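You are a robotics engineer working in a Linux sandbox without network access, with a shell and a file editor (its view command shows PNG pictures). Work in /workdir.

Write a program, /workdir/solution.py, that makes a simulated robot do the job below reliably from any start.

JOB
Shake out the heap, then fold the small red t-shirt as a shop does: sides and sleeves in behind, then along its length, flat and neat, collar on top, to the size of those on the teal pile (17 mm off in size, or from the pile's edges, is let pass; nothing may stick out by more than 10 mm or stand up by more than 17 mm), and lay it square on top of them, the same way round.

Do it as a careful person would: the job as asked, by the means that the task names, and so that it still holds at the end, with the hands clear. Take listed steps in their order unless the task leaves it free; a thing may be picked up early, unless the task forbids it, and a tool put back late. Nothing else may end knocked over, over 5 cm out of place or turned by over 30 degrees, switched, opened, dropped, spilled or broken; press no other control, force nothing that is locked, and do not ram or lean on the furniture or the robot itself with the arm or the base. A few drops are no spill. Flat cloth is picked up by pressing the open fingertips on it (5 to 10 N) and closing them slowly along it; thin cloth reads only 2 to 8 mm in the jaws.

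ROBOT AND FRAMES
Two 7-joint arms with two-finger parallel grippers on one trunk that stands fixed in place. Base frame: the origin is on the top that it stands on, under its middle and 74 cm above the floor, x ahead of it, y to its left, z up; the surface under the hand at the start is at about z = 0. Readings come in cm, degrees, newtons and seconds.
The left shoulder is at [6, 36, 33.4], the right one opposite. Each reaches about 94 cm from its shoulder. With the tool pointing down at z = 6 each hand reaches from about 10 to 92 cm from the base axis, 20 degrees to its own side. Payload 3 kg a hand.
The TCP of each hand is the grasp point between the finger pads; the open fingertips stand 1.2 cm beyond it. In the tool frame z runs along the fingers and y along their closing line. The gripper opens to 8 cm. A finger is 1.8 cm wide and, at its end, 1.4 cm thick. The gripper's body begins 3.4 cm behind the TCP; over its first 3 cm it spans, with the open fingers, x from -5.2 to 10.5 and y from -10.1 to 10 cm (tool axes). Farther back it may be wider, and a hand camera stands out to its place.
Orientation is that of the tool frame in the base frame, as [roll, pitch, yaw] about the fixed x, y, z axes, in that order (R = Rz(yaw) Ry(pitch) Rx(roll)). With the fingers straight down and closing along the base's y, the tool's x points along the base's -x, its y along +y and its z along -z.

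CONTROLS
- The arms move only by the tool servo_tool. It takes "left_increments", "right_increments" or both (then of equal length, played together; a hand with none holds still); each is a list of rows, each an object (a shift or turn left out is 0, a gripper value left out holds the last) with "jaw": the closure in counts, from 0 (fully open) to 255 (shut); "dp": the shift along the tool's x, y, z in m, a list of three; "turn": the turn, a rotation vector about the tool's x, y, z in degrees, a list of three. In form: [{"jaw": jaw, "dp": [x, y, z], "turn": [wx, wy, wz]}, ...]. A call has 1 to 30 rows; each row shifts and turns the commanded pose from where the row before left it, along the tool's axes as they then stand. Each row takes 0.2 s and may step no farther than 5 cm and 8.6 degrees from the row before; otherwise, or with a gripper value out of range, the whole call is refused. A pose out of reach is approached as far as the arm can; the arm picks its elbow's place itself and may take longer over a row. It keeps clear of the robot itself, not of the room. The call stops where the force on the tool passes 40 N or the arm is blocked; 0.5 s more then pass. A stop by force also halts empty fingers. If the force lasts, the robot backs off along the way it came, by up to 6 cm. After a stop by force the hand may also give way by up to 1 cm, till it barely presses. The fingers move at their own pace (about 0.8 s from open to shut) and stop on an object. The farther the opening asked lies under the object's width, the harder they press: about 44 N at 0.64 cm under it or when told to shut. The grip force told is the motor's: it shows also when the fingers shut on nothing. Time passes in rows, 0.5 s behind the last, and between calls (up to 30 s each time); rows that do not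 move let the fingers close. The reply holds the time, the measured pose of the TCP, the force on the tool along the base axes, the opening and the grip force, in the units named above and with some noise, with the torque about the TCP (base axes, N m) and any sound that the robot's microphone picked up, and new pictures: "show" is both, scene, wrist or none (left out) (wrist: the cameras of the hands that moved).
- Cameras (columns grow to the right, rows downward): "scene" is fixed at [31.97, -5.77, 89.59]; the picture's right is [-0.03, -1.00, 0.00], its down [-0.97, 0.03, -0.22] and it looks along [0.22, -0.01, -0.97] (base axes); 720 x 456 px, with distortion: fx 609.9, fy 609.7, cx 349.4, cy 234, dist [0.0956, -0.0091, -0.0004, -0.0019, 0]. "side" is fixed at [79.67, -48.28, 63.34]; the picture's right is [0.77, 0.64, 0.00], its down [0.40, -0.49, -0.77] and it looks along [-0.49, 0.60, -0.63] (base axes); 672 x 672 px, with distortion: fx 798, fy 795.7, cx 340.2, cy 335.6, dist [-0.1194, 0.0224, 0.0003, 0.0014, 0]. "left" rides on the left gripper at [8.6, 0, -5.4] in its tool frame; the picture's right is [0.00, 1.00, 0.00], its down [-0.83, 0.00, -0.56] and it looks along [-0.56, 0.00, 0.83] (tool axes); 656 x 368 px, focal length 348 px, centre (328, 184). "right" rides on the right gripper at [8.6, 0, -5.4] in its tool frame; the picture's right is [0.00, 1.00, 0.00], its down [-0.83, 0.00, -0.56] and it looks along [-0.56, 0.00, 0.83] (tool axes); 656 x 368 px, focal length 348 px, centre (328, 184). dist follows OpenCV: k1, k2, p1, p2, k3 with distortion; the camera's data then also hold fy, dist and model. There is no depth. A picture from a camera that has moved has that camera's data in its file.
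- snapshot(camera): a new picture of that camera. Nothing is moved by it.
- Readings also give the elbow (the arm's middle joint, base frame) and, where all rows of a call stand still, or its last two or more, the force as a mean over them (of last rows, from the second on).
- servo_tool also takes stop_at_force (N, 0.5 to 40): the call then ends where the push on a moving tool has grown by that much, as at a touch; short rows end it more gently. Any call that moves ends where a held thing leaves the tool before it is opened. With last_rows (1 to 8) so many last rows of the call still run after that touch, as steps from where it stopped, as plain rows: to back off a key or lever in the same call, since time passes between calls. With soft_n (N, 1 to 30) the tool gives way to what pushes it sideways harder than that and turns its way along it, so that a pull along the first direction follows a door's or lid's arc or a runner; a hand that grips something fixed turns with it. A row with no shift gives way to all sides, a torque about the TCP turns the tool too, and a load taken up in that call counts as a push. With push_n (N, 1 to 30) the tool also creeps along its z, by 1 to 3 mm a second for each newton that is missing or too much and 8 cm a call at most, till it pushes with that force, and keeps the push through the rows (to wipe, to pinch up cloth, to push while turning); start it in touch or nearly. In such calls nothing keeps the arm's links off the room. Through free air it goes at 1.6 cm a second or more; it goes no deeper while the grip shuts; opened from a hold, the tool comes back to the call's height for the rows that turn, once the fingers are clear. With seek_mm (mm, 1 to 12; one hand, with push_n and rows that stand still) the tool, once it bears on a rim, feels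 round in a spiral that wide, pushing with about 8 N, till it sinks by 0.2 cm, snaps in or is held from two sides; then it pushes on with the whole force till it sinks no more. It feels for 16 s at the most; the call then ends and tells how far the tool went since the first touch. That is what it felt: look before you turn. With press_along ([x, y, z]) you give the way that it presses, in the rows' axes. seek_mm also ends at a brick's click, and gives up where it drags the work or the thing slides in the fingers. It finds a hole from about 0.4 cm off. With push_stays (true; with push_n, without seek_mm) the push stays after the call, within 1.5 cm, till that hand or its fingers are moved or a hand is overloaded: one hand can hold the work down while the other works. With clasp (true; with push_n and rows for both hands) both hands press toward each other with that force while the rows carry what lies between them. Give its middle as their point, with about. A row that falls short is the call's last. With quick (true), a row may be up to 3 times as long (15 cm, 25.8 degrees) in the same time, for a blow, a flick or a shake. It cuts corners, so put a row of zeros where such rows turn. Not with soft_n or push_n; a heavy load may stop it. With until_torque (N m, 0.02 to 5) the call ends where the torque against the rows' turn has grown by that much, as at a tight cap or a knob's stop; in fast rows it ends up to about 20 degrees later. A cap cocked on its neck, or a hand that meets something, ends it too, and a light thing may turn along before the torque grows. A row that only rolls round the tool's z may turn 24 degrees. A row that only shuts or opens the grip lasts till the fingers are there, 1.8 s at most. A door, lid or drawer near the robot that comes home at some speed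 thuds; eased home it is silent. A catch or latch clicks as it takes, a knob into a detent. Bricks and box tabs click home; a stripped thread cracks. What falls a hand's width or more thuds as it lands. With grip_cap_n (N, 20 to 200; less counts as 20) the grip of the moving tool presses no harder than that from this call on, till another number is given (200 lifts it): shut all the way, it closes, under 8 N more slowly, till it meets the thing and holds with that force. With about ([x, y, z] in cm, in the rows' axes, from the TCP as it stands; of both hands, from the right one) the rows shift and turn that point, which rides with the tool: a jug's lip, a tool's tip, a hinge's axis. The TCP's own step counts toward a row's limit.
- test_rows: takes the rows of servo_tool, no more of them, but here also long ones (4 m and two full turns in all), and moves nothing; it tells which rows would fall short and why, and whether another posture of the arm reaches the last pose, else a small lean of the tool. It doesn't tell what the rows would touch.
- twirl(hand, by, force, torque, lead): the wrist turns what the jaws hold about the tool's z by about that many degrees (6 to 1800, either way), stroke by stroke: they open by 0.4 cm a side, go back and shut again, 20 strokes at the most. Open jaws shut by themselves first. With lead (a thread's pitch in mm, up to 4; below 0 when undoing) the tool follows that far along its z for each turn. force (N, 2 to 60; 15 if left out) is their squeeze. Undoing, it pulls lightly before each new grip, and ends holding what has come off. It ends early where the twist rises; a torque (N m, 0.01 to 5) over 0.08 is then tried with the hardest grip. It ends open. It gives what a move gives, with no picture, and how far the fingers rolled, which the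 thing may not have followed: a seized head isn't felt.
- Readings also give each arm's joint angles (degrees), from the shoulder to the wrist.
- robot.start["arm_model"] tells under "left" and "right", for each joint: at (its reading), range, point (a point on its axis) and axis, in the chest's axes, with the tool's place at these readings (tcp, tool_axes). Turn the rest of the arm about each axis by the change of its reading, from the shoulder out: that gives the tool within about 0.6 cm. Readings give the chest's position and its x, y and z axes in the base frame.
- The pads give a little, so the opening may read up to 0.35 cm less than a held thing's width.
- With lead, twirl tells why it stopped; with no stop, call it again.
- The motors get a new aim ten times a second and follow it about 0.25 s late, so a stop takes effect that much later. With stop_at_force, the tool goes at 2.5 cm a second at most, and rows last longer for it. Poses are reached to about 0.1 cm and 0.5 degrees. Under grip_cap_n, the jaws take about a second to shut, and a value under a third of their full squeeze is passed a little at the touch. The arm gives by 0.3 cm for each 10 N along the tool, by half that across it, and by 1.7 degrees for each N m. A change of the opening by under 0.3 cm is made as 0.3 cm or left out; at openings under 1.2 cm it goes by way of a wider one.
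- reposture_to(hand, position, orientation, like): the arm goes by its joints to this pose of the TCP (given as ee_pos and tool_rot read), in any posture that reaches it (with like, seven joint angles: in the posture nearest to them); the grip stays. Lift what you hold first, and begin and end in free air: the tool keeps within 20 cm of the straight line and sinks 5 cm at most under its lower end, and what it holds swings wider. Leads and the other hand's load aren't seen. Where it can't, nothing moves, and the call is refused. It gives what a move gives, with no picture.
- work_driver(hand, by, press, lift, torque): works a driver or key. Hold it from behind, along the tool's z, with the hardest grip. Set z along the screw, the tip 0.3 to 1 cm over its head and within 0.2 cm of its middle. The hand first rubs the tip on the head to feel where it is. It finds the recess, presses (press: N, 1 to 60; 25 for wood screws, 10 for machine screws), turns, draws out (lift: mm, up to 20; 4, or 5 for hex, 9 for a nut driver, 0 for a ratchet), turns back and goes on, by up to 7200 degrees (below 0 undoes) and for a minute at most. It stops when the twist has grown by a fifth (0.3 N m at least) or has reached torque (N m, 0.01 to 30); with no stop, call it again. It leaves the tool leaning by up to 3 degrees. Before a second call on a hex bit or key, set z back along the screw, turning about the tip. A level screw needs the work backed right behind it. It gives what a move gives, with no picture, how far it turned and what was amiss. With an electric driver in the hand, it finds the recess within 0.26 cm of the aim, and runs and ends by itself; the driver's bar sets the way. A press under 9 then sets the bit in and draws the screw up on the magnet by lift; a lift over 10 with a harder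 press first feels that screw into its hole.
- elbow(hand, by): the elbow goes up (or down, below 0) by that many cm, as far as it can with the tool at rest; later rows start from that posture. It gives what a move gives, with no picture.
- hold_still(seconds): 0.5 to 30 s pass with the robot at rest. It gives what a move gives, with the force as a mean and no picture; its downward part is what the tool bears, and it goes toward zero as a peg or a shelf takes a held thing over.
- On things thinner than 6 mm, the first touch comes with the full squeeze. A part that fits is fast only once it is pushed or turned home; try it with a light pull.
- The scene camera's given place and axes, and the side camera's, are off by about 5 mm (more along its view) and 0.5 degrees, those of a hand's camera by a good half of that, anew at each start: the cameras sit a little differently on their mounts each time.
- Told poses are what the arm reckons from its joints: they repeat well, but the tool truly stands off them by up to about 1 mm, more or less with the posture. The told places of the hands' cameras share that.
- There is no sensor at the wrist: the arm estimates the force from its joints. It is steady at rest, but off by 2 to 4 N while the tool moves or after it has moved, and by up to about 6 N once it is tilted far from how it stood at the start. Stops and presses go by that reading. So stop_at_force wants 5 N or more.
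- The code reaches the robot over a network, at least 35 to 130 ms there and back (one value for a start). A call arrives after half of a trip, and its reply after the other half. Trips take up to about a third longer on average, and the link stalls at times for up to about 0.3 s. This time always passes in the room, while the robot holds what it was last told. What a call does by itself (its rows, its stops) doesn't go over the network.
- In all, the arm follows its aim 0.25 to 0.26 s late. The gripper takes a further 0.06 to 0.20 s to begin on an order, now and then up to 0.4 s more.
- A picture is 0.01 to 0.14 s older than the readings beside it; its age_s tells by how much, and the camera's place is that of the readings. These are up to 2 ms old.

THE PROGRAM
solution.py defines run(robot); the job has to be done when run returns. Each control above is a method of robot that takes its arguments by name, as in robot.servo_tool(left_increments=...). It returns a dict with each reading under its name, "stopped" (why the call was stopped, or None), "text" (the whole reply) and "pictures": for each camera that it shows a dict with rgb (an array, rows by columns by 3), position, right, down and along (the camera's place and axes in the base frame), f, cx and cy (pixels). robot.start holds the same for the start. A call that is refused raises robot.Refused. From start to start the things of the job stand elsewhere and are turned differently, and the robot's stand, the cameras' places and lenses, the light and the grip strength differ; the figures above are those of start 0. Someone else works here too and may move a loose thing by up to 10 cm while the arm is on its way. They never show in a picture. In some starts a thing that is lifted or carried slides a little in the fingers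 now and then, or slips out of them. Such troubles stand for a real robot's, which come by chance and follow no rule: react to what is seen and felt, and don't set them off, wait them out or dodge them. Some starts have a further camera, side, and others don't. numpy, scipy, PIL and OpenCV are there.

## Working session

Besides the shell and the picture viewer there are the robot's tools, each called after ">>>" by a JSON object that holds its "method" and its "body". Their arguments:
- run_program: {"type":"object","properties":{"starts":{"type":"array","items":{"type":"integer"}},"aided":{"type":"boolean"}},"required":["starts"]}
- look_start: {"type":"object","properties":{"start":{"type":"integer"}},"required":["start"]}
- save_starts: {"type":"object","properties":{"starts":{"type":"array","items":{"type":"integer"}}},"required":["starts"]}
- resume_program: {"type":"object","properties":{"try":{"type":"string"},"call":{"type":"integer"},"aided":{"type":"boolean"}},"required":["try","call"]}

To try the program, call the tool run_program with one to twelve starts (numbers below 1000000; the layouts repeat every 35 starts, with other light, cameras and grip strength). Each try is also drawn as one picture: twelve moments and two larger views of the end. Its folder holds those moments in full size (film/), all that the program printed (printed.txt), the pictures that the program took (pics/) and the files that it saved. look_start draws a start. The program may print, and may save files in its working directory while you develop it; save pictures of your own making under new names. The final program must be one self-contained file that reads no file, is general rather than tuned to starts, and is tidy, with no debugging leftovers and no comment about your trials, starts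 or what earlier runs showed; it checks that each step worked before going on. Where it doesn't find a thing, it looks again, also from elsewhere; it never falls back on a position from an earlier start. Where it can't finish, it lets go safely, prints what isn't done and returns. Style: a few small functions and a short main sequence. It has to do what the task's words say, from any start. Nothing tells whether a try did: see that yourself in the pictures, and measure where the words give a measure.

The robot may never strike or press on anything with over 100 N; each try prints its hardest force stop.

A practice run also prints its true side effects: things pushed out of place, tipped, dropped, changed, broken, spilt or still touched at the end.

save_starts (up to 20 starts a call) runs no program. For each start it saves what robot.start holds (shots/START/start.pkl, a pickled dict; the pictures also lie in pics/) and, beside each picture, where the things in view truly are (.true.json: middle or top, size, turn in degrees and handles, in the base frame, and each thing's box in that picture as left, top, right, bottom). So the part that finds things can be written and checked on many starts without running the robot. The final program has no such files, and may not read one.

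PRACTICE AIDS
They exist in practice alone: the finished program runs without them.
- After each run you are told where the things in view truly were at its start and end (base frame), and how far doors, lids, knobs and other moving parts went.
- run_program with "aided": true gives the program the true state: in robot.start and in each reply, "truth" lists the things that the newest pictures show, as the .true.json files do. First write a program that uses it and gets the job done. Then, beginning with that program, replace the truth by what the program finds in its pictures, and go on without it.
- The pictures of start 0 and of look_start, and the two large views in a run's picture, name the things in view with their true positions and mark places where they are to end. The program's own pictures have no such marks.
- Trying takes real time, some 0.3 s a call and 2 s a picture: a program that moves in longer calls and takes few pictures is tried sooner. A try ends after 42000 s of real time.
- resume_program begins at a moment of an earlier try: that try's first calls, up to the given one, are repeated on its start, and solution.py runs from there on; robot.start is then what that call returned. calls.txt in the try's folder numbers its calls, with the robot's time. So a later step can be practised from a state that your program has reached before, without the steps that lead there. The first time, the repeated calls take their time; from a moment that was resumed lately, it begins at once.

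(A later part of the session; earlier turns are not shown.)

```bash
cd /workdir; cat src/a_*.py src/b_*.py
```

```text
"""Shake out a red t-shirt, fold it as a shop does and lay it on the teal pile.

Lengths are in cm and angles in degrees, in the robot's base frame. The shirt's own
coordinates are u (across, from the middle) and v (from the hem toward the collar).
"""
from collections import namedtuple
from contextlib import suppress
from functools import reduce
from itertools import product

import cv2
import numpy as np
from scipy.optimize import minimize
from scipy.spatial.transform import Rotation

LEFT, RIGHT = BOTH = (0, 1)
NAMES = ("left", "right")
SIDES = np.array([1, -1])


class Trouble(Exception):
    """A step did not come out as it should."""


def require(condition, complaint):
    if not condition:
        raise Trouble(complaint)


# ---------------------------------------------------------------- plane geometry

def norm(v):
    return np.linalg.norm(v, axis=-1)


def unit(v):
    v = np.asarray(v, float)
    return v / np.maximum(norm(v), 1e-9)[..., None]


def heading(v):
    return np.degrees(np.arctan2(v[..., 1], v[..., 0]))


def direction(angle):
    return np.stack([np.cos(np.radians(angle)), np.sin(np.radians(angle))], -1)


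def wrap(angle, middle=0, period=360):
    return (angle - middle + period / 2) % period - period / 2 + middle


class Frame(namedtuple("Frame", "origin angle")):
    """Coordinates on the table: v runs along `angle` and u to the left of it."""

    def at(self, uv):
        uv = np.asarray(uv, float)
        return self.origin + uv[..., :1] * direction(self.angle + 90) + uv[..., 1:] * direction(self.angle)

    def local(self, xy):
        return (xy - self.origin) @ direction(np.array([self.angle + 90, self.angle])).T


def trace(corners, step=1.0):
    """Evenly spaced points along a polyline."""
    corners = np.asarray(corners, float)
    run = np.r_[0, np.cumsum(norm(np.diff(corners, axis=0)))]
    at = np.linspace(0, run[-1], max(int(round(run[-1] / step)), 1) + 1)
    return np.stack([np.interp(at, run, column) for column in corners.T], -1)


# ---------------------------------------------------------------- pictures as maps of the table

CELL = 0.2
MAP_ORIGIN = np.array([-6.0, -76.0])
MAP_XY = (MAP_ORIGIN + CELL * np.stack(np.mgrid[:530, :760], -1)).astype(np.float32)
FINGER_ROW = 272  # below this row a hand camera sees its own fingers


def sample(picture, xy, z):
    """Colours that a hand camera saw at the points xy of height z, and whether it saw them."""
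    ray = np.concatenate([xy, np.full(xy.shape[:-1] + (1,), z)], -1) - picture["position"]
    depth = np.maximum(ray @ picture["along"], 1e-3)
    column = picture["f"] * (ray @ picture["right"]) / depth + picture["cx"]
    row = picture["f"] * (ray @ picture["down"]) / depth + picture["cy"]
    seen = (column > 1) & (column < picture["rgb"].shape[1] - 2) & (row > 1) & (row < FINGER_ROW)
    colours = cv2.remap(picture["rgb"].astype(np.float32), column.astype(np.float32), row.astype(np.float32),
                        cv2.INTER_LINEAR, borderMode=cv2.BORDER_REPLICATE)
    return colours + 1e-3, seen


def lookup(layer, xy):
    """A map's values at the points xy."""
    index = np.clip(np.rint((xy - MAP_ORIGIN) / CELL).astype(int), 0, np.array(layer.shape) - 1)
    return layer[index[..., 0], index[..., 1]]


def area(mask):
    return mask.sum() * CELL ** 2


def opened(mask, size):
    disc = cv2.getStructuringElement(cv2.MORPH_ELLIPSE, (int(size / CELL) | 1,) * 2)
    return cv2.morphologyEx(mask.astype(np.uint8), cv2.MORPH_OPEN, disc) > 0


def depth_in(mask):
    """Distance from a mask's edge: positive inside, negative outside."""
    inside, outside = (cv2.distanceTransform(np.pad(m, 1, constant_values=rim).astype(np.uint8), cv2.DIST_L2, 5)
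                       for m, rim in ((mask, False), (~mask, True)))
    return CELL * np.where(mask, inside[1:-1, 1:-1] - 0.5, 0.5 - outside[1:-1, 1:-1])


def largest(mask, convex=False):
    """The largest patch of a mask, with its holes filled."""
    contours, _ = cv2.findContours(mask.astype(np.uint8), cv2.RETR_EXTERNAL, cv2.CHAIN_APPROX_NONE)
    patch = np.zeros(mask.shape, np.uint8)
    if contours:
        contour = max(contours, key=cv2.contourArea)
        cv2.fillPoly(patch, [cv2.convexHull(contour) if convex else contour], 1)
    return patch > 0


def tints(colours):
    """Log ratios red to green and green to blue, which shadows hardly change."""
    return np.log(colours[..., 0] / colours[..., 1]), np.log(colours[..., 1] / colours[..., 2])


def balanced(picture, table):
    """The picture with its colours scaled so that the table's wood, which is bright and yellow, is neutral."""
    colours, seen = sample(picture, MAP_XY[::3, ::3], 0)
    wood = colours[seen & table[::3, ::3]]
    require(len(wood) > 50, "the table is not in view")
    wood = wood[wood[:, 1] >= 0.7 * np.percentile(wood[:, 1], 93)]
    wood = wood[tints(wood)[1] >= np.percentile(tints(wood)[1], 45)]
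    return dict(picture, rgb=(picture["rgb"] + np.float32(4)) / np.median(wood, axis=0))


def is_red(colours):
    redness, yellowness = tints(colours)
    return redness - 0.5 * yellowness > 0.24


def is_teal(colours):
    return tints(colours)[0] < -0.42


def agreed(pictures, test, z, xy=MAP_XY):
    """Where the test holds at height z in every picture that shows the place."""
    passed, shown = np.ones(xy.shape[:2], bool), np.zeros(xy.shape[:2], bool)
    for picture in pictures:
        colours, seen = sample(picture, xy, z)
        passed &= test(colours) | ~seen
        shown |= seen
    return passed & shown


def best_span(places, weights):
    """The interval of places, to the nearest half cm, whose weights have the greatest sum."""
    sums = np.r_[0, np.cumsum(np.bincount(np.rint(2 * (places - places.min())).astype(int), weights))]
    end = np.argmax(sums - np.minimum.accumulate(sums))
    return places.min() - 0.25 + np.array([np.argmin(sums[:end + 1]), end]) / 2


def best_rectangle(votes):
    """Mask of the rectangle that gathers the most votes."""
    xy, weights = MAP_XY[::4, ::4].reshape(-1, 2), votes[::4, ::4].ravel()
    found = []
    for angle in np.arange(0.5, 90):
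        frame = Frame(np.zeros(2), angle)
        uv, spans = frame.local(xy), np.zeros((2, 2))
        within = weights > -np.inf
        for axis in (0, 1) * 3:
            spans[axis] = best_span(uv[:, axis], np.where(within, weights, 0) + 0.5 * (not spans.any()))
            within = (uv[:, axis] > spans[axis, 0]) & (uv[:, axis] < spans[axis, 1])
        found.append((weights[((uv > spans[:, 0]) & (uv < spans[:, 1])).all(1)].sum(), frame, spans))
    _, frame, spans = max(found, key=lambda entry: entry[0])
    uv = frame.local(MAP_XY)
    return ((uv > spans[:, 0]) & (uv < spans[:, 1])).all(-1)


def find_table(pictures):
    """The table's top: the rectangle that is most like the wood right in front of the robot."""
    votes, shown = np.zeros(MAP_XY.shape[:2]), np.zeros(MAP_XY.shape[:2])
    for picture in pictures:
        colours, seen = sample(balanced(picture, norm(MAP_XY - (34, 0)) < 33), MAP_XY, 0)
        red, green, blue = np.moveaxis(cv2.blur(colours, (5, 5)), -1, 0)
        woodiness = 1.35 * np.minimum(1.06 * red, green) - blue
        vote = np.clip(8 * (woodiness / np.percentile(woodiness[seen], 96) - 0.66), -1, 1)
        votes += seen * np.where((red > 1.4 * green) | (green > 1.4 * red), -0.1, vote)
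        shown += seen
    return best_rectangle(np.where(shown > 0, votes / np.maximum(shown, 1), -0.05))
```

```bash
cd /workdir; cat src/c_*.py
```

```text
# ---------------------------------------------------------------- the arms: reach and clearance
# A pose is [x, y, z, yaw, tilt x, tilt y] of the fingertips. Untilted, the fingers point down, close across
# the yaw and have their camera behind them; the tilt is the way and the angle by which they point aside.
# A station holds the poses of the left and the right hand, a path is an array of stations, and further
# leading axes hold alternative paths.

TIP = 1.2
EMPTY_GAP = 0.08  # shut fingers read less than this with no cloth between them
CAMERA_PLACE, CAMERA_SLANT = np.array([8.6, 0, -5.4 - TIP]), 26
SHOULDERS = np.array([[6.0, 36.0, 33.4], [6.0, -36.0, 33.4]])
UPPER_ARM, FOREARM, WRIST_OFFSET, HAND_LENGTH = 32.7, 39.3, 8.8, 21.9
# The balls that stand for an arm. Three places and a radius each: for the upper arm along it, out of the elbow's
# crook and sideways; for the forearm likewise from the wrist back; for the hand in the tool's axes.
UPPER_BALLS = np.array([[0, 0, 6, 7], [0, 0, -6, 7], [15, 4, 0, 7.5], [32.7, 0, 5.5, 6.5], [32.7, 0, -5.5, 6.5]])
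FORE_BALLS = np.array([[30, 6.3, 0, 6.5], [21, 4.5, 1.5, 7], [13, 2.8, 7.5, 3.7], [7, 1.5, 9, 3.3], [0, 0, 8, 5], [0, 0, 1, 5]])
HAND_BALLS = np.array([[0, 0, -25.4, 5], [0, 0, -20.5, 4.8], [0, 0, -14.5, 4.8], [0, 6.8, -8.5, 3.8], [0, -6.8, -8.5, 3.8],
                       [8, 0, -7, 3.2], [0, 0, -7.5, 4.5], [0, 0, -2, 2.5]])
BALL_RADII = np.concatenate([UPPER_BALLS, FORE_BALLS, HAND_BALLS])[:, 3]
BALL_DOUBTS = np.r_[[3] * 8, 2.5, 0.5, [0] * 9]  # the robot picks its elbows' places itself
UNDERSIDE = np.array([[x, y, -4.6] for x, y in ((-5.2, 0), (10.5, 0), (-3, 10), (3, 10), (-3, -10), (3, -10),
                                                (0, 5), (0, -5), (9, 3), (9, -3), (5, 0))])
COLUMNS = np.array([[6, 36, 10.8, 11.5], [6, -36, 10.8, 11.5], [0, 0, 3.7, 7]])  # x, y, radius to keep out of, radius of the foot
TILTS = np.vstack([(0, 0)] + [size * direction(np.arange(0, 360, 360 / count))
                              for size, count in ((10, 6), (20, 8), (32, 10), (45, 10))])  # along and across the yaw
COMFORT = 2.0  # a margin beyond this is worth nothing more
LEAST_MERIT = -4.0  # the model is cautious: down to this, the arms mostly find a way
CHANCE = np.random.default_rng(0)

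MIDDLE = np.array([46.0, 0.0])  # of the space that both arms reach with ease
HOME = np.array([[47.0, 22, 44, -90, 0, 0], [47, -22, 44, 90, 0, 0]])


def poses(xy, z, yaw, tilt=np.zeros(2)):
    return np.stack(np.broadcast_arrays(xy[..., 0], xy[..., 1], z, yaw, tilt[..., 0], tilt[..., 1]), -1).astype(float)


def tool_axes(pose):
    """The tool's x, y and z axes as the rows of a matrix."""
    angle, way = np.radians(norm(pose[..., 4:]))[..., None], unit(pose[..., 4:])
    rows = []
    for level in (-direction(pose[..., 3]), direction(pose[..., 3] + 90)):
        part = (level * way).sum(-1, keepdims=True)
        rows.append(np.concatenate([level + part * (np.cos(angle) - 1) * way, part * np.sin(angle)], -1))
    return np.stack(rows + [np.concatenate([np.sin(angle) * way, -np.cos(angle)], -1)], -2)


def middle_yaw(hand, xy):
    """The yaw at which the last joint stands in the middle of its range."""
    return heading(xy - SHOULDERS[hand, :2]) - 45 * SIDES[hand]


def square_to(axis, way):
    """The unit vector at right angles to an axis that is nearest to the given way."""
    return unit(way - (way * axis).sum(-1, keepdims=True) * axis)


def hand_room(pose, room):
    """The margin by which a hand keeps off the pile, the tray and the table."""
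    body = pose[..., None, :3] + UNDERSIDE @ tool_axes(pose)
    over_pile = np.maximum(1.6 - lookup(room.tray_depth, body[..., :2]), 3 * (body[..., 2] - room.pile_top - 0.5))
    over_tray = np.maximum(-2 * lookup(room.tray_depth, pose[..., :2]) - 7, 3 * (pose[..., 2] - room.pile_top + 1))
    margin = np.min([over_pile.min(-1), over_tray, 4 * (body[..., 2].min(-1) - 0.8)], 0)
    return np.minimum(margin, 3 * margin)


def arm_at(hand, pose, room):
    """Middles of the balls that stand for an arm, and its margin of reach and of room for the hand."""
    shoulder, axes = SHOULDERS[hand], tool_axes(pose)
    along = axes[..., 2, :]
    top = pose[..., :3] - HAND_LENGTH * along
    offset = square_to(along, shoulder + (0, 0, 15) - top)
    wrist = top + WRIST_OFFSET * offset
    span, out = norm(wrist - shoulder), unit(wrist - shoulder)
    ahead = np.clip((span ** 2 + UPPER_ARM ** 2 - FOREARM ** 2) / (2 * span * UPPER_ARM), -1, 0.99)[..., None]
    upper = ahead * out + np.sqrt(1 - ahead ** 2) * square_to(out, np.array([0, 0, 1]))
    elbow = shoulder + UPPER_ARM * upper
    fore = unit(elbow - wrist)
    upper_axes = np.stack([upper, square_to(upper, -out), unit(np.cross(upper, out))], -2)
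    fore_axes = np.stack([fore, square_to(fore, out), SIDES[hand] * np.cross(offset, along)], -2)
    balls = np.concatenate([shoulder + UPPER_BALLS[:, :3] @ upper_axes, wrist[..., None, :] + FORE_BALLS[:, :3] @ fore_axes,
                            pose[..., None, :3] + HAND_BALLS[:, :3] @ axes], -2)

    twist = np.abs(pose[..., 3] - middle_yaw(hand, pose[..., :2]))
    bend = np.degrees(np.arccos(np.clip(-(fore * along).sum(-1), -1, 1)))
    leaning_back = -UPPER_ARM * (upper[..., :2] * unit(out[..., :2])).sum(-1)
    columns = norm(balls[..., 5:, None, :2] - COLUMNS[:, :2]) - COLUMNS[:, 2] - BALL_RADII[5:, None]
    columns[..., :4, :2] = np.inf  # the forearm passes above the shoulders, though not above the mast
    return balls, np.min([np.maximum(1.5 * (70.3 - span), 69 - span), 1.5 * (span - 26), (155 - twist) / 5, (165 - bend) / 5,
                          2 * columns.min((-1, -2)), elbow[..., 0] + 3, 12 - leaning_back, (pose[..., 0] - 10) / 2,
                          lookup(room.air_depth, balls[..., 10:, :2]).min(-1), hand_room(pose, room)], 0)


def gap_between(balls, others):
    squares = (balls ** 2).sum(-1)[..., None] + (others ** 2).sum(-1)[..., None, :] - 2 * balls @ others.swapaxes(-1, -2)
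    return (np.sqrt(np.abs(squares)) - np.add.outer(*[BALL_RADII + BALL_DOUBTS] * 2)).min((-1, -2))


def margins(stations, room):
    """By how much each station is in reach and clear of the robot, the table and the pile."""
    found = []
    for part in np.array_split(stations.reshape(-1, 2, 6), stations.size // 12000 + 1):
        (left, left_margin), (right, right_margin) = (arm_at(hand, part[:, hand], room) for hand in BOTH)
        uncrossed = 5 + 20 * unit(part[:, LEFT, :2] - part[:, RIGHT, :2])[:, 1]
        found.append(np.min([left_margin, right_margin, uncrossed, gap_between(left, right)], 0))
    return np.concatenate(found).reshape(stations.shape[:-2])


def leant(pose, tilt):
    """The pose tilted farther along its yaw and across it; on the table, where both fingers have to touch, only along."""
    along, across = tilt[..., :1], np.where(pose[..., 2:3] < 4, 0, tilt[..., 1:])
    return poses(pose, pose[..., 2], pose[..., 3],
                 pose[..., 4:] + along * direction(pose[..., 3]) + across * direction(pose[..., 3] + 90))


def tilted(stations, room):
    """The stations with each hand at the tilt that gives the most room."""
    options = leant(stations, TILTS[:, None, None])
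    arms = [arm_at(hand, options[..., hand, :], room) for hand in BOTH]
    costs, rows = 0.03 * np.moveaxis(norm((options - stations)[..., 4:]), -1, 0), np.arange(len(stations))
    picks = [(np.minimum(margin, COMFORT) - cost).argmax(0) for (_, margin), cost in zip(arms, costs)]
    for hand in BOTH * 2:
        balls, margin = arms[hand]
        gap = gap_between(balls, arms[1 - hand][0][picks[1 - hand], rows])
        picks[hand] = (1.5 * np.minimum(margin, COMFORT) + np.minimum(gap, COMFORT) - 2 * costs[hand]).argmax(0)
    return np.stack([options[picks[hand], rows, hand] for hand in BOTH], -2)


def eased(paths, room):
    """The paths with the hands tilted where they are short of room, and each path's merit: its margin, less for tilts."""
    paths, found = paths.copy(), margins(paths, room)
    tight = np.argwhere((found < COMFORT) & (found.min(-1, keepdims=True) > -18))
    for first in range(0, len(tight), 60):
        index = tuple(tight[first:first + 60].T)
        paths[index] = tilted(paths[index], room)
        found[index] = margins(paths[index], room)
    return paths, np.minimum(found, 1.5 * COMFORT).min(-1) - 0.03 * norm(paths[..., 4:]).mean((-1, -2))


def best_of(paths, room, bonus=0):
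    """The best of some alternative paths."""
    paths, merits = eased(np.asarray(paths), room)
    require(merits.max() > LEAST_MERIT, "the arms have no room for the next move")
    return paths[np.argmax(np.where(merits < min(merits.max(), 0), -np.inf, merits + bonus))]


def cut(path, hands, step):
    """Stations along a path, from its start on, each within a row's step of the one before."""
    moves = np.diff(path, axis=0)[:, hands]
    turning = (np.abs(moves[..., 3]) + 0.6 * norm(moves[..., 4:])) / 7 + norm(moves[..., 4:]) / 17
    ends = np.r_[0, np.cumsum(np.maximum((norm(moves[..., :3]) + 0.15 * turning) / step, turning).max(1) + 1e-3)]
    at = np.linspace(0, ends[-1], int(ends[-1]) + 2)[1:]
    return np.stack([np.interp(at, ends, column) for column in path.reshape(-1, 12).T], -1).reshape(-1, 2, 6)


def variants(path, room, hands, scatter):
    """A path with its own and with evenly changing tilts, varied by the scatter; the most promising first."""
    k, count = np.linspace(0, 1, len(path) + 1)[1:, None, None], 20 if scatter else 1
    amid, at_end = CHANCE.normal(0, scatter, (2, 2 * count, 1, 2, 2))
    change = amid * np.minimum(1, 5 * np.minimum(k, 1 - k)) + 0.6 * at_end * k
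    paths = np.repeat(path[None], 2 * count, 0)
    paths[count:, ..., 4:] = np.linspace(path[0, :, 4:], path[-1, :, 4:], len(path))
    paths = np.where(np.isin(BOTH, hands)[:, None], leant(paths, change), path)
    paths = paths[(hand_room(paths, room) > np.minimum(hand_room(path, room), 0) - 0.1).all((1, 2))]
    wobble = norm(np.diff(paths[..., 4:], axis=1)).sum((1, 2))
    return paths[np.argsort(0.015 * wobble - np.minimum(margins(paths, room), COMFORT).min(1))[:6]]


def facing_hands(left, right, left_z, right_z, turn):
    """Stations with the hands facing each other; at no turn the left one is to the left of the right one."""
    return np.stack(np.broadcast_arrays(poses(left, left_z, turn - 90), poses(right, right_z, turn + 90)), -2)


def parked(hand, room, other_poses):
    """A pose for a hand that is well aside and clear of the other one's poses."""
    spots = np.concatenate([reach * direction(SIDES[hand] * np.arange(40, -61, -10)) for reach in (40, 30, 55)])
    spots = poses(SHOULDERS[hand, :2] + spots, 32, -45 * SIDES[hand])
    balls, margin = arm_at(hand, spots, room)
    gap = gap_between(balls, arm_at(1 - hand, other_poses[:, None], room)[0]).min(0)
    return spots[np.argmax(np.minimum(np.minimum(margin, gap / 2 - 1), COMFORT))]


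def one_hand(hand, line, room):
    """The path of one hand through a line of poses, with the other hand parked."""
    return np.where(np.arange(2)[:, None] == hand, line[:, None], parked(1 - hand, room, line))


def swing(start, end, count=7):
    """Stations between two others, the hands turning about their middle."""
    k = np.linspace(0, 1, count + 2)[1:-1]
    path = start + k[:, None, None] * (end - start)
    first, last = (station[LEFT, :2] - station[RIGHT, :2] for station in (start, end))
    angles = [wrap(heading(line), station[:, 3].mean() + 90) for line, station in ((first, start), (last, end))]
    half = np.interp(k, (0, 1), (norm(first), norm(last)))[:, None] / 2 * direction(np.interp(k, (0, 1), angles))
    path[..., :2] = path[..., :2].mean(1, keepdims=True) + SIDES[:, None] * half[:, None]
    return path


def least_gap(station, moves):
    """How near the arms come to each other if, from a station on, one hand after the other goes to its place in another."""
    gaps = []
    for hand, goal in moves:
        path = np.linspace(station, np.where(np.arange(2)[:, None] == hand, goal, station), 7)[1:]
        gaps.append(gap_between(*(arm_at(side, path[:, side], EMPTY_ROOM)[0] for side in BOTH)))
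        station = path[-1]
    return np.min(gaps)


def moved(station, by=(0, 0), z=None):
    """The station shifted over the table, and set to another height."""
    station = station + np.r_[by, 0, 0, 0, 0]
    if z is not None:
        station[..., 2] = z
    return station


# ---------------------------------------------------------------- the arms: moving

class Rig:
    """The robot with its latest readings."""

    def __init__(self, robot):
        self.robot, self.now, self.room = robot, robot.start, EMPTY_ROOM

    def tool(self, hand):
        turn = Rotation.from_euler("xyz", self.now[NAMES[hand] + "_tool_rot"], degrees=True)
        return np.array(self.now[NAMES[hand] + "_ee_pos"]), turn

    def pose(self, hand):
        place, turn = self.tool(hand)
        _, closing, along = turn.as_matrix().T
        tip, tilt = place + TIP * along, unit(along[:2]) * np.degrees(np.arccos(np.clip(-along[2], -1, 1)))
        untilted = tool_axes(poses(tip, 0, 0, tilt)) @ closing
        return poses(tip, tip[2], wrap(heading(untilted * (-1, 1, 1)) - 90, middle_yaw(hand, tip[:2])), tilt)

    def station(self):
        return np.stack([self.pose(hand) for hand in BOTH])

    def is_at(self, station, hands):
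        return norm((self.station() - station)[hands, :3]).max() < 2

    def gaps(self, hands=BOTH):
        return np.array([self.now[NAMES[hand] + "_finger_gap"] for hand in hands])

    def check_hold(self, hands=BOTH):
        require(self.gaps(hands).min() > EMPTY_GAP, "the cloth slipped out of the fingers")

    def rows(self, hand, path, jaws):
        place, turn = self.tool(hand)
        rows = []
        for index, pose in enumerate(path[:, hand]):
            axes = tool_axes(pose)
            next_place, next_turn = pose[:3] - TIP * axes[2], Rotation.from_matrix(axes.T)
            rows.append({"dp": (turn.inv().apply(next_place - place) / 100).tolist(),
                         "turn": (turn.inv() * next_turn).as_rotvec(degrees=True).tolist()})
            if index in jaws:
                rows[-1]["jaw"] = int(round(255 * (1 - jaws[index] / 8)))
            place, turn = next_place, next_turn
        return rows

    def play(self, path, hands=BOTH, jaws=(), **options):
        """One call with a row for each station; jaws maps row numbers to openings."""
        rows = {NAMES[hand] + "_increments": self.rows(hand, np.asarray(path), jaws) for hand in hands}
        self.now = self.robot.servo_tool(**rows, **options)

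    def passable(self, path, hands, scatters):
        """The first variant of a path that the robot reckons it can follow, or else the path itself."""
        for scatter in scatters:
            for variant in variants(path, self.room, hands, scatter):
                some = variant[np.linspace(0, len(path) - 1, min(len(path), 30)).astype(int)]
                reply = self.robot.test_rows(**{NAMES[hand] + "_increments": self.rows(hand, some, ()) for hand in hands})
                if "would fall short" not in reply["text"]:
                    return variant
        return path

    def go(self, *legs, hands=BOTH, step=4.6, opening=None, **options):
        """Move through stations and paths; where an arm falls short, go on from there with other tilts."""
        path, scatters, hitches = np.concatenate([np.reshape(leg, (-1, 2, 6)) for leg in legs]), (0, 7, 14), 0
        while len(path):
            here = self.station()[None]
            path = self.passable(cut(np.concatenate([here, path]), hands, step), hands, scatters)
            path = cut(np.concatenate([here, path]), hands, step)
            self.play(path[:30], hands, () if opening is None else {0: opening}, **options)
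            done, stop = len(path[:30]), self.now["stopped"]
            if stop and "arm near" not in stop:
                return require("stop_at_force" in options, "a move was cut short: " + stop)
            if stop or not self.is_at(path[done - 1], hands):
                done, hitches = norm((path[:30] - self.station())[:, hands, :3]).sum(1).argmin() + 1, hitches + 1
                require(hitches < 6, "a move is out of reach")
                done, scatters = min(done, len(path) - 1), (7, 14)
                self.raise_elbows(hands)
            path = path[done:]

    def reposture(self, hand, pose):
        """Take one hand to a pose by the joints, with the elbow up."""
        axes, bearing = tool_axes(pose), heading(pose[:2] - SHOULDERS[hand, :2])
        self.now = self.robot.reposture_to(
            hand=NAMES[hand], position=(pose[:3] - TIP * axes[2]).tolist(),
            orientation=Rotation.from_matrix(axes.T).as_euler("xyz", degrees=True).tolist(),
            like=np.array([-SIDES[hand] * bearing, 0, 0, 125, 0, 55, SIDES[hand] * (pose[3] - bearing)]).tolist())
        if self.now["stopped"]:
            raise Trouble("a move was cut short: %s" % self.now["stopped"])

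    def jump(self, goal, room):
        """Take the empty hands to a station in free air, one after the other."""
        here = self.station()
        if here[:, 2].min() < 15:
            raised = moved(here, 4 * unit(MIDDLE - here[:, :2].mean(0)), np.maximum(here[:, 2], 18))
            with suppress(Trouble):
                self.go(eased(raised[None], room)[0])
        aside = np.array([parked(hand, room, goal[None, 1 - hand]) for hand in BOTH])
        plans = [plan for hand in BOTH for plan in (
            [(hand, goal), (1 - hand, goal)], [(1 - hand, aside), (hand, goal), (1 - hand, goal)],
            [(hand, HOME), (1 - hand, aside), (hand, goal), (1 - hand, goal)])]
        for plan in sorted(plans, key=lambda plan: 1.5 * len(plan) - min(least_gap(self.station(), plan), 3)):
            with suppress(self.robot.Refused):
                for hand, station in plan:
                    if np.abs(self.pose(hand) - station[hand]).max() > 2:
                        self.reposture(hand, station[hand])
                return
        raise Trouble("the arms find no way to the next place")

    def raise_elbows(self, hands=BOTH):
        for hand in hands:
            if norm(arm_at(hand, self.pose(hand), EMPTY_ROOM)[0][3:5].mean(0) - self.now[NAMES[hand] + "_elbow"]) > 9:
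                with suppress(self.robot.Refused):
                    self.now = self.robot.elbow(hand=NAMES[hand], by=20)

    def travel(self, goal, room, height, *then, **options):
        """Go to a station by the clearest of several ways at the given height, and then on."""
        here, ways = self.station(), []
        start, end = (poses(station, np.maximum(station[:, 2], height), station[:, 3]) for station in (here, goal))
        straight = start + np.linspace(0, 1, 9)[1:-1, None, None] * (end - start)
        for way in (straight, swing(start, end)):
            for detour in ((0, 0), MIDDLE - way[3, :, :2].mean(0), (10, 0)):
                ways.append(np.concatenate([[start], way + np.hanning(9)[1:-1, None, None] * np.r_[detour, 0, 0, 0, 0], [end]]))
        spread = [norm(way[:, LEFT, :2] - way[:, RIGHT, :2]) for way in ways]
        strain = np.array([np.abs(line - np.linspace(line[0], line[-1], len(line))).max() for line in spread])
        self.go(best_of(ways, room, -0.3 * strain - np.tile((0, 0.8, 0.8), 2)), goal, *then, **options)

    def picture(self, hand):
        picture = self.robot.snapshot(camera=NAMES[hand])["pictures"][NAMES[hand]]
        return {key: np.asarray(picture[key]) for key in ("rgb", "position", "right", "down", "along", "f", "cx", "cy")}
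```

```bash
cd /workdir; cat src/d_*.py src/e_*.py
```

```text
# ---------------------------------------------------------------- finding things

Box = namedtuple("Box", "frame width length")  # the frame's origin is the middle
Room = namedtuple("Room", "table table_depth free_depth air_depth tray_depth pile_top")
EMPTY_ROOM = Room(None, None, None, np.full(MAP_XY.shape[:2], 99.0), np.full(MAP_XY.shape[:2], -99.0), 0.0)
PILE_TOP = 4.2  # a tray and two folded shirts
TRAY_RIM = 3.5  # how far the tray stands out round them

# Half the outline of a flat t-shirt of this cut, from the hem's middle round to the neck.
HEM_CORNER, ARMPIT, CUFF_LOW, CUFF_HIGH, SHOULDER, NECK_SIDE, NECK = HALF_SHIRT = np.array(
    [(15.9, 0), (15.9, 23.8), (20, 25), (24, 33), (14, 39.1), (5.2, 42.5), (0, 41.5)])
MIRROR = np.array([-1, 1])
SHIRT = trace(np.vstack([HALF_SHIRT, HALF_SHIRT[::-1] * MIRROR, HEM_CORNER]))
BODY = SHIRT[(SHIRT[:, 1] < ARMPIT[1] - 2) | (np.abs(SHIRT[:, 0]) < SHOULDER[0] - 1)]


def survey(rig, room, aside=0):
    """Pictures of the whole table from both hands."""
    pictures = []
    for tilt in (0, -23, -45):
        rig.jump(poses(np.array([[42, 20 + aside], [42, -20 - aside]]), 47, 0, np.array([tilt, 0])), room)
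        pictures += [rig.picture(hand) for hand in BOTH]
    return pictures


def view_options(room, target, angle, distance, slant):
    """For each way to look at a point [x, y, z] from two opposite sides: its merit, the hand and its two stations."""
    for hand, off, less, aside in product(BOTH, (0, 20, -20, 45, -45, 70, -70, 90), (0, 5, 10), (0, 8, -8)):
        yaws, lean = wrap(angle + off, middle_yaw(hand, target[:2]) - 90, 180) + np.array([0, 180]), slant - less
        pose = poses(target, target[2] + distance * np.cos(np.radians(lean)), yaws, (lean - CAMERA_SLANT) * direction(yaws))
        pose[:, :2] -= distance * np.sin(np.radians(lean)) * direction(yaws) + aside * direction(yaws[0] + 90)
        pose[:, :3] -= CAMERA_PLACE @ tool_axes(pose)
        path = one_hand(hand, pose, room)
        cost = abs(off) / 60 + less / 5 + abs(aside) / 6 + 0.01 * norm(target - SHOULDERS[hand])
        yield min(2 * margins(path, room).min(), 4) - cost, hand, path


def opposite_views(rig, room, target, angle, distance, slant):
    """Two pictures of a point by one hand, slanting in from opposite sides, best along the angle."""
    for merit, hand, path in sorted(view_options(room, target, angle, distance, slant), key=lambda option: -option[0])[:24:6]:
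        with suppress(Trouble):
            pictures = []
            for station in sorted(best_of([path], room) if margins(path, room).min() < 0 else path,
                                  key=lambda station: abs(station - rig.station())[hand, 3]):
                rig.jump(station, room)
                pictures.append(balanced(rig.picture(hand), room.table))
            return pictures
    raise Trouble("the cameras get no view of the work")


def box_round(mask, angle):
    """The least rectangle round a mask, with its length nearest to the given angle."""
    points = MAP_XY[mask]
    frames = [Frame(np.zeros(2), angle + turn) for turn in np.arange(-45, 45, 0.5)]
    ends = np.array([np.percentile(frame.local(points[::3]), (0.5, 99.5), axis=0) for frame in frames])
    frame = frames[np.argmin(np.diff(ends, axis=1).prod(-1))]
    low, high = np.percentile(frame.local(points), (0.05, 99.95), axis=0)
    return Box(Frame(frame.at((low + high) / 2), frame.angle), *(high - low + CELL))


def patch_in(pictures, test, z, where):
    return largest(opened(agreed(pictures, test, z) & where, 0.6))


def aligned(pictures, test, z, where):
    """Two opposite views, each moved half way to the other, which cancels the camera's mounting error."""
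    masks = [patch_in([picture], test, z, where).astype(np.float32) for picture in pictures]
    both = np.logical_and(*(sample(picture, MAP_XY, z)[1] for picture in pictures)) & where
    first, second = (np.where(both, 2 * mask - 1, 0).astype(np.float32) for mask in masks)
    match = cv2.matchTemplate(np.pad(first, 12), second * (depth_in(both) > 12 * CELL), cv2.TM_CCORR)
    shift = np.r_[CELL * (np.array(np.unravel_index(match.argmax(), match.shape)) - 12), 0]
    return [dict(picture, position=picture["position"] + k * shift) for picture, k in zip(pictures, (-0.5, 0.5))]


def measure_pile(pictures, where):
    """The top shirt of the pile; its frame points to the collar, which is the end with the blunt corners."""
    mask = patch_in(pictures, is_teal, PILE_TOP, where)
    if not mask.any():
        raise Trouble("the pile is not in view")
    box = box_round(mask, 0)
    whole = patch_in(aligned(pictures, is_teal, PILE_TOP - 1, where), is_teal, PILE_TOP - 1, where)
    fills = []
    for angle in box.frame.angle + np.arange(0, 360, 90):
        end = box_round(whole, angle)
        strip = np.stack(np.meshgrid(np.linspace(-0.45, 0.45, 30) * end.width, end.length / 2 - np.linspace(0.2, 2.5, 12)), -1)
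        fills.append((lookup(whole, end.frame.at(strip)).mean() + (end.width > end.length), angle, end))
    _, angle, end = min(fills)
    return Box(Frame(box.frame.origin, angle), end.width, end.length)


def room_round(table, pile):
    """What is free on the table, given the pile on its tray and the robot's feet."""
    box = box_round(pile, 0)
    tray = depth_in((np.abs(box.frame.local(MAP_XY)) < np.divide(box[1:], 2) + TRAY_RIM).all(-1))
    feet = (norm(MAP_XY[..., None, :] - COLUMNS[:, :2]) - COLUMNS[:, 3]).min(-1)
    air = np.maximum(depth_in(table) + 3, np.minimum(34 - np.abs(MAP_XY[..., 1]), 62 - MAP_XY[..., 0]))
    return Room(table, depth_in(table), np.minimum(-tray - 0.5, feet), air, tray, 5.0)


def free_spot(room):
    """A place within easy reach with bare table all round."""
    spare = np.minimum(room.free_depth, room.table_depth)
    return MAP_XY.reshape(-1, 2)[(np.minimum(spare, 22) - 0.3 * norm(MAP_XY - MIDDLE)).argmax()]


def red_patch(pictures, table, z=0.3):
    mask = patch_in(pictures, is_red, z, depth_in(table) > -0.5)
    require(area(mask) > 80, "the red shirt is not in view")
    return mask


def corners_of(mask, reach):
    """The convex corners of a mask's outline, with how far the outline turns at each."""
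    contour = max(cv2.findContours(mask.astype(np.uint8), cv2.RETR_EXTERNAL, cv2.CHAIN_APPROX_NONE)[0], key=len)
    points = MAP_XY[contour[:, 0, 1], contour[:, 0, 0]]
    points = trace(np.vstack([points, points[:1]]), 0.25)[:-1]
    count = int(reach / 0.25)
    turn = wrap(heading(np.roll(points, -count, 0) - points) - heading(points - np.roll(points, count, 0)))
    turn *= np.sign(turn.sum())
    peaks = (turn >= np.max([np.roll(turn, k) for k in range(-count, count + 1)], 0)) & (turn > 25)
    return points[peaks], turn[peaks]


def is_new(pairs, tried):
    """Whether pairs of points differ from the pair that was tried last."""
    return norm(np.asarray(pairs)[..., None, :] - tried).min(-1, initial=np.inf).max(-1) > 7


def far_tips(mask, tried):
    """Pairs of tips that stick out of a crumpled shirt, the sharpest and farthest apart first."""
    tips, turn = corners_of(mask, 2.5)
    pairs = np.transpose(np.triu_indices(len(tips), 1))
    worth = norm(np.diff(tips[pairs], axis=1))[:, 0] + 0.03 * np.minimum(turn[pairs], 90).sum(1) + 30 * is_new(tips[pairs], tried)
    order = np.argsort(-worth)[:6]
    return tips[pairs[order]], worth[order]


def find_hem(mask, tried):
    """The best match of two square corners a hem's width apart: its frame, its width and its misfit."""
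    depth, (tips, _), found = depth_in(mask), corners_of(mask, 3), [(None, 0, np.inf)]
    for a in tips:
        for b in tips[np.abs(norm(tips - a) - 2 * HEM_CORNER[0] + 2) < 3.5]:
            frame, width = Frame((a + b) / 2, heading(a - b) - 90), norm(a - b)
            if lookup(depth, frame.at((0, 6))) > 0 and is_new((a, b), tried):
                rim = trace(np.array([(-1, 9), (-1, 0), (1, 0), (1, 9)]) * (width / 2, 1))
                misfit = [np.minimum(np.abs(lookup(depth, frame.at(line))), 3).mean() for line in (rim, SHIRT)]
                found.append((frame, width, misfit[0] + 0.2 * misfit[1] + 0.1 * abs(width - 2 * HEM_CORNER[0] + 2)))
    return min(found, key=lambda entry: entry[2])


def fitted(mask, frame, outline):
    """The frame, near the given one, in which an outline best follows the mask's edge."""
    depth = depth_in(mask)

    def misfit(change):
        points = Frame(frame.origin + change[:2], frame.angle + 2 * change[2]).at(outline)
        return np.minimum(np.abs(lookup(depth, points)), 2).mean()

    best = minimize(misfit, np.zeros(3), method="Nelder-Mead", options=dict(initial_simplex=np.eye(4, 3) * 1.5, xatol=0.02))
    return Frame(frame.origin + best.x[:2], frame.angle + 2 * best.x[2])


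def edge_of(mask, frame, start, way):
    """The last point of a mask on a line, in the frame's coordinates."""
    line = np.asarray(start, float) + np.arange(0, 45, 0.05)[:, None] * unit(way)
    return line[np.flatnonzero(np.r_[True, lookup(mask, frame.at(line))[1:]])[-1]]


def cuff_of(mask, frame, side):
    """The upper, outer corner of a sleeve, also where its end lies doubled over."""
    return max((edge_of(mask, frame, (0, v), (side, 0)) for v in range(29, 36)), key=lambda point: point @ (side, 0.5))


def misfit_of(mask, frame, outline):
    """How far nine tenths of an outline lie from the mask's edge at the most."""
    return np.percentile(np.abs(lookup(depth_in(mask), frame.at(outline))), 90)


def centred(mask, frame, places):
    """The frame along the middle of a folded shirt, and the shirt's widths at the places v."""
    edges = np.array([[edge_of(mask, frame, (0, v), (side, 0))[0] for side in SIDES] for v in places])
    slope, offset = np.polyfit(places, edges.mean(1), 1)
    return Frame(frame.at((offset, 0)), frame.angle + np.degrees(slope)), edges @ SIDES


def bounds_of(mask, frame):
    """The least and the greatest [u, v] of a mask."""
    return np.percentile(frame.local(MAP_XY[mask]), (0.05, 99.95), axis=0)


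def collar_of(mask, frame, room):
    """How far along the frame the collar's tips lie; beyond the table's edge the mask does not show them."""
    seen = lookup(room.table_depth, frame.at([NECK_SIDE, NECK_SIDE * MIRROR])).max() > 1
    return max(bounds_of(mask, frame)[1, 1], 0 if seen else NECK_SIDE[1] + 0.4)


def edges_of(mask, frame):
    """The least and the greatest [u, v] of the main run of a mask's four edges, whatever sticks out."""
    low, high = bounds_of(mask, frame)
    starts = [(low + high) / 2 + np.linspace(-0.4, 0.4, 17)[:, None] * (high - low) * (1 - way) for way in np.eye(2)]
    return np.array([[np.median([edge_of(mask, frame, start, sign * way) @ way for start in line])
                      for way, line in zip(np.eye(2), starts)] for sign in (-1, 1)])


def detail(picture, xy, z, fine, coarse):
    """The picture's fine pattern of light and dark on a grid of points."""
    brightness = np.log(sample(picture, xy, z)[0].sum(-1))
    return cv2.GaussianBlur(brightness, (0, 0), fine) - cv2.GaussianBlur(brightness, (0, 0), coarse)


def neckline_contrast(pictures, collar):
    """How clearly the deep arc of the front's neckline shows below the collar's tips."""
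    step, scores = 0.06, []
    xy = collar.at(np.stack(np.meshgrid(np.arange(-7, 7, step), np.arange(-11, -2, step)), -1))
    u = np.arange(-4, 4, step)
    for picture in pictures:
        pattern = detail(picture, xy, 0.4, 1.5, 6)
        pattern = np.clip(pattern / pattern[:int(7 / step)].std(), -3, 3)
        scores.append(max(-pattern[((apex + 11 + bend * u ** 2) / step).astype(int), ((u + shift + 7) / step).astype(int)].mean()
                          for apex in np.arange(-7.6, -5, 0.1) for bend in (0.08, 0.1, 0.12, 0.14)
                          for shift in np.arange(-1.5, 1.6, 0.25)))
    return np.mean(scores)


def relief(pictures, xy, heights):
    """For each point, the height at which two pictures match best; not a number where they match at none."""
    matches = []
    for z in heights:
        first, second = (detail(picture, xy, z, 0.8, 4) for picture in pictures)
        both, *each = (cv2.GaussianBlur(product, (0, 0), 5) for product in (first * second, first ** 2, second ** 2))
        matches.append(cv2.GaussianBlur(both / np.sqrt(each[0] * each[1] + 1e-12), (0, 0), 6))
    return np.where(np.max(matches, 0) > 0.6, heights[np.argmax(matches, 0)], np.nan)


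def unevenness(pictures, mask, frame):
    """How far the highest part of a packet on the pile stands above most of it."""
    xy = frame.at(np.stack(np.meshgrid(*[np.arange(*ends, 0.08) for ends in bounds_of(mask, frame).T]), -1))
    heights = np.where(lookup(depth_in(mask), xy) > 1, relief(pictures, xy, PILE_TOP + np.arange(0, 6, 0.1)), np.nan)
    if np.isnan(heights).all():
        return 0.0
    return cv2.erode(np.nan_to_num(heights), np.ones((11, 11))).max() - np.nanmedian(heights)


def close_look(rig, room, frame, middle, distance):
    """Two opposite pictures of the cloth that lies round [v, z] of the frame, and its mask."""
    v, z = middle
    pictures = opposite_views(rig, room, np.r_[frame.at((0, v)), z], frame.angle, distance, 18)
    pictures = aligned(pictures, is_red, z, room.table)
    return pictures, red_patch(pictures, room.table, z)


def look_at_pile(rig, room):
    middle, angle = MAP_XY[room.tray_depth > 0].mean(0), box_round(room.tray_depth > 0, 0).frame.angle
    return measure_pile(opposite_views(rig, room, np.r_[middle, PILE_TOP], angle + 45, 46, 25), norm(MAP_XY - middle) < 26)


# ---------------------------------------------------------------- the paths of each step
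# The functions take a frame, or many at once, and give both ways of sharing the work between the hands.

HEM_INSET = 1.6  # how far from its corners the hem is held
HEM_HALF = HEM_CORNER[0] - HEM_INSET
GRIP_HALF = 7.0  # how far from its middle the hem is held once the sides are in
CARRY_HALF = 5.9  # the same for the packet's fold; held farther out, the sides swing out as it hangs
PUT_DROP, PUT_ON, TAPER = 3.2, 0.7, (-0.1, 1.0)
Lay = namedtuple("Lay", "merit frame way next_way half")
FOLDING = 2  # the next way after the last lay; 0 and 1 are the ways to pick up the hem


def either_way(a, b, a_z, b_z, angle):
    """Paths with the left hand on a, and on b; a lies to the left of b, seen along the angle."""
    return np.stack([facing_hands(a, b, a_z, b_z, wrap(angle)), facing_hands(b, a, b_z, a_z, wrap(angle + 180))])


def paired(frame, a, b, turn=0):
    """Paths through two lines of [u, v, z]; a lies to the left of b, seen along the frame after the turn."""
    return either_way(frame.at(a[:, :2]), frame.at(b[:, :2]), a[:, 2], b[:, 2], frame.angle + turn)


def abreast(frame, half, v, z):
    """Paths with the hands side by side, across the frame."""
    line = np.stack(np.broadcast_arrays(half, np.asarray(v, float), z), -1)
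    return paired(frame, line, line * (-1, 1, 1))


def pick_paths(frame, half=HEM_HALF, v=0.6):
    """Up from the table and toward the middle."""
    paths = abreast(frame, half, v, np.array([0, 18, 40]))
    paths[..., :2] += np.array([0, 0.3, 0.7])[:, None, None] * (MIDDLE - paths[..., :2].mean(-2, keepdims=True))
    return paths


def lay_paths(frame, half):
    """Slanting down and backward, so that the cloth trails out along the frame, and one station for the way out."""
    return abreast(frame, half, (47.5, 32.4, 17.6, 6, 2.8, 0), (41, 27.4, 14.2, 2.6, 1, 8))


def arcs(grips, creases, way, arch, thickness, count, opening=3.5):
    """For each grip, the line of [u, v, z] from where the open fingers are set down, over its crease, and out again."""
    turn = np.linspace(0, np.pi, count)[:, None]
    reach = ((creases - grips) @ way)[:, None, None]
    lines = np.concatenate([grips[:, None] + way * reach * (1 - np.cos(turn)), thickness + arch * reach * np.sin(turn)], -1)
    lines[:, 0] = np.c_[grips - opening / 2 * way, (0, 0)]
    return np.concatenate([lines, lines[:, -1:] + np.r_[4 * way, 5]], 1)


def side_fold_paths(frame, side, grips, width, thickness, *details):
    """The first grip is at the sleeve, the second at the hem, where the crease runs farther in."""
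    creases = side * np.array([[width / 2 + TAPER[0], 0], [width / 2 - TAPER[1], 0]])
    return paired(frame, *arcs(grips, creases, np.array([-side, 0]), 0.75, thickness, *details), -90)


def single_paths(frame, line, room):
    """Paths of either hand alone through a line of [u, v, z], with its fingers closing across the frame."""
    xy = frame.at(line[:, :2])
    return np.stack([one_hand(hand, poses(xy, line[:, 2], wrap(frame.angle, middle_yaw(hand, xy.mean(0)), 180)), room)
                     for hand in BOTH])


def length_fold_paths(frame, grips, crease, *details):
    return paired(frame, *arcs(grips, np.array([0, crease]), np.array([0, 1]), 0.6, 2.2, *details))


def transfer_paths(fold, bite, length, pile):
    """Up from the packet's fold, and down on the pile the other way, which turns the packet over."""
    hang, target = length - bite, Frame(pile.frame.origin, pile.frame.angle + 180)
    return (abreast(fold, CARRY_HALF, np.r_[bite / 2 - 0.75, bite + hang * np.array([0.1, 0.5, 0.6])], (0, 5, 0.7 * hang, hang + 9)),
            abreast(target, CARRY_HALF, length / 2 - bite + PUT_ON - np.array([hang + 3, hang + 3, hang / 2 + 3, 3, 0]),
                    PILE_TOP + np.array([hang + 7, hang + 2.5, hang / 2 + 2.5, PUT_DROP + 0.6, PUT_DROP])))


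def single_transfers(path, room):
    """The ways for one hand to follow the middle of a two-handed path, the left hand's first."""
    line = path.mean(1)
    yaws = [(hand, wrap(line[:, 3] + turn, middle_yaw(hand, line[:, :2]))) for hand, turn in product(BOTH, (90, -90))]
    return np.array([one_hand(hand, poses(line, line[:, 2], yaw), room) for hand, yaw in yaws])


def merits_of(paths, room):
    return eased(paths, room)[1]


def spare_room(frames, outline, depth):
    return reduce(np.minimum, (lookup(depth, frames.at([point]))[..., 0] for point in outline))


def frames_of(grid):
    return Frame(grid[:, None, :2], grid[:, None, 2])


def places_for(outline, room):
    """Rows of [x, y, angle], spread over the table, where an outline lies on free wood and the hands come near its foot."""
    grid = np.stack(np.meshgrid(np.arange(10, 80, 2.5), np.arange(-60, 60, 2.5), np.arange(-180, 180, 10)), -1)
    grid = CHANCE.permutation(grid.reshape(-1, 3))
    spare = spare_room(frames_of(grid), outline, np.minimum(room.free_depth, room.table_depth))
    grid = grid[spare >= min(0.5, np.sort(spare)[-150])]
    near = margins(abreast(frames_of(grid), HEM_HALF, (2.2,), 0), room).max((0, 2))
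    return grid[near >= min(-10, np.sort(near)[-50])][:600]


def fold_merits(frames, pile, room):
    """How well the arms can fold a shirt that lies in these frames and take it to the pile."""
    crease = NECK_SIDE[1] - pile.length
    lift, put = transfer_paths(Frame(frames.at((0, crease)), frames.angle), 3, pile.length, pile)
    lift, put = merits_of(lift[..., ::3, :, :], room), merits_of(put, room)
    steps = [length_fold_paths(frames, np.array([(GRIP_HALF, 1.2), (-GRIP_HALF, 1.2)]), crease, 2)]
    for side in SIDES:
        steps.append(side_fold_paths(frames, side, np.array([(22.5, 29.5), (14.5, 1.5)]) * (side, 1), pile.width, 1, 2))
    transfer = np.minimum(lift.T, np.where(put == put.max(), np.inf, put)).max(-1)
    merits = np.array([transfer] + [merits_of(paths, room).max(0) for paths in steps])
    return 0.8 * merits.min(0) + 0.2 * merits.mean(0)


def best_lays(room, outline, half, rate):
    """The best frame for each way to lay the shirt and each way to go on; `rate` gives their spare room and later merits."""
    grid = places_for(outline, room)
    for scatter in (2, 1, 0.5, 0):
        (spare, sequels), laying = rate(frames_of(grid)), merits_of(lay_paths(frames_of(grid), half), room)[:, None]
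        merits = 0.8 * np.minimum(np.minimum(laying, sequels), spare) + 0.1 * (laying + sequels + np.minimum(spare, 4))
        best = grid[merits.argmax(-1)]
        grid = (best + scatter * np.vstack([np.zeros(3), CHANCE.normal(0, (1, 1, 3), (24, 3))])[:, None, None]).reshape(-1, 3)
    return [Lay(merits[index].max(), Frame(best[index][:2], best[index][2]), *index, half) for index in np.ndindex(best.shape[:2])]


def lays_by_hem(pile, room):
    """Where the shirt can be laid flat by its hem: to be taken up afresh, and to be folded."""
    outline = np.minimum(SHIRT, SHOULDER[1])  # the collar may stand out over the table's edge
    room = room._replace(tray_depth=room.tray_depth + 0.5)  # the cloth does not land just where it should

    def rate(frames):
        spare = [spare_room(frames, SHIRT * (1, 1.05), room.free_depth) - 1, spare_room(frames, outline, room.table_depth),
                 spare_room(frames, SHIRT, room.table_depth) / 3 + 1.7]
        return np.min(spare, 0), np.vstack([merits_of(pick_paths(frames), room), fold_merits(frames, pile, room)])

    lays = best_lays(room, outline[::3], HEM_HALF + 0.5, rate)
    return [lay for lay in lays if lay.next_way != FOLDING], [lay for lay in lays if lay.next_way == FOLDING]


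def lays_to_spread(room):
    """Where the shirt can be laid by its sleeves so that both hands then reach its hem."""
    outline = trace(np.array([(-21, 0), (21, 0), (15, 12), (15, 34), (-15, 34), (-15, 12), (-21, 0)]), 4)
    depth = np.minimum(room.free_depth, room.table_depth + 1)

    def rate(frames):
        spare = np.minimum(spare_room(frames, outline, depth), spare_room(frames, [(-12, 44), (12, 44)], depth) / 2 + 4)
        return spare, merits_of(pick_paths(Frame(frames.at((0, 27)), frames.angle + 180)), room)

    return best_lays(room, outline, 23, rate)
```

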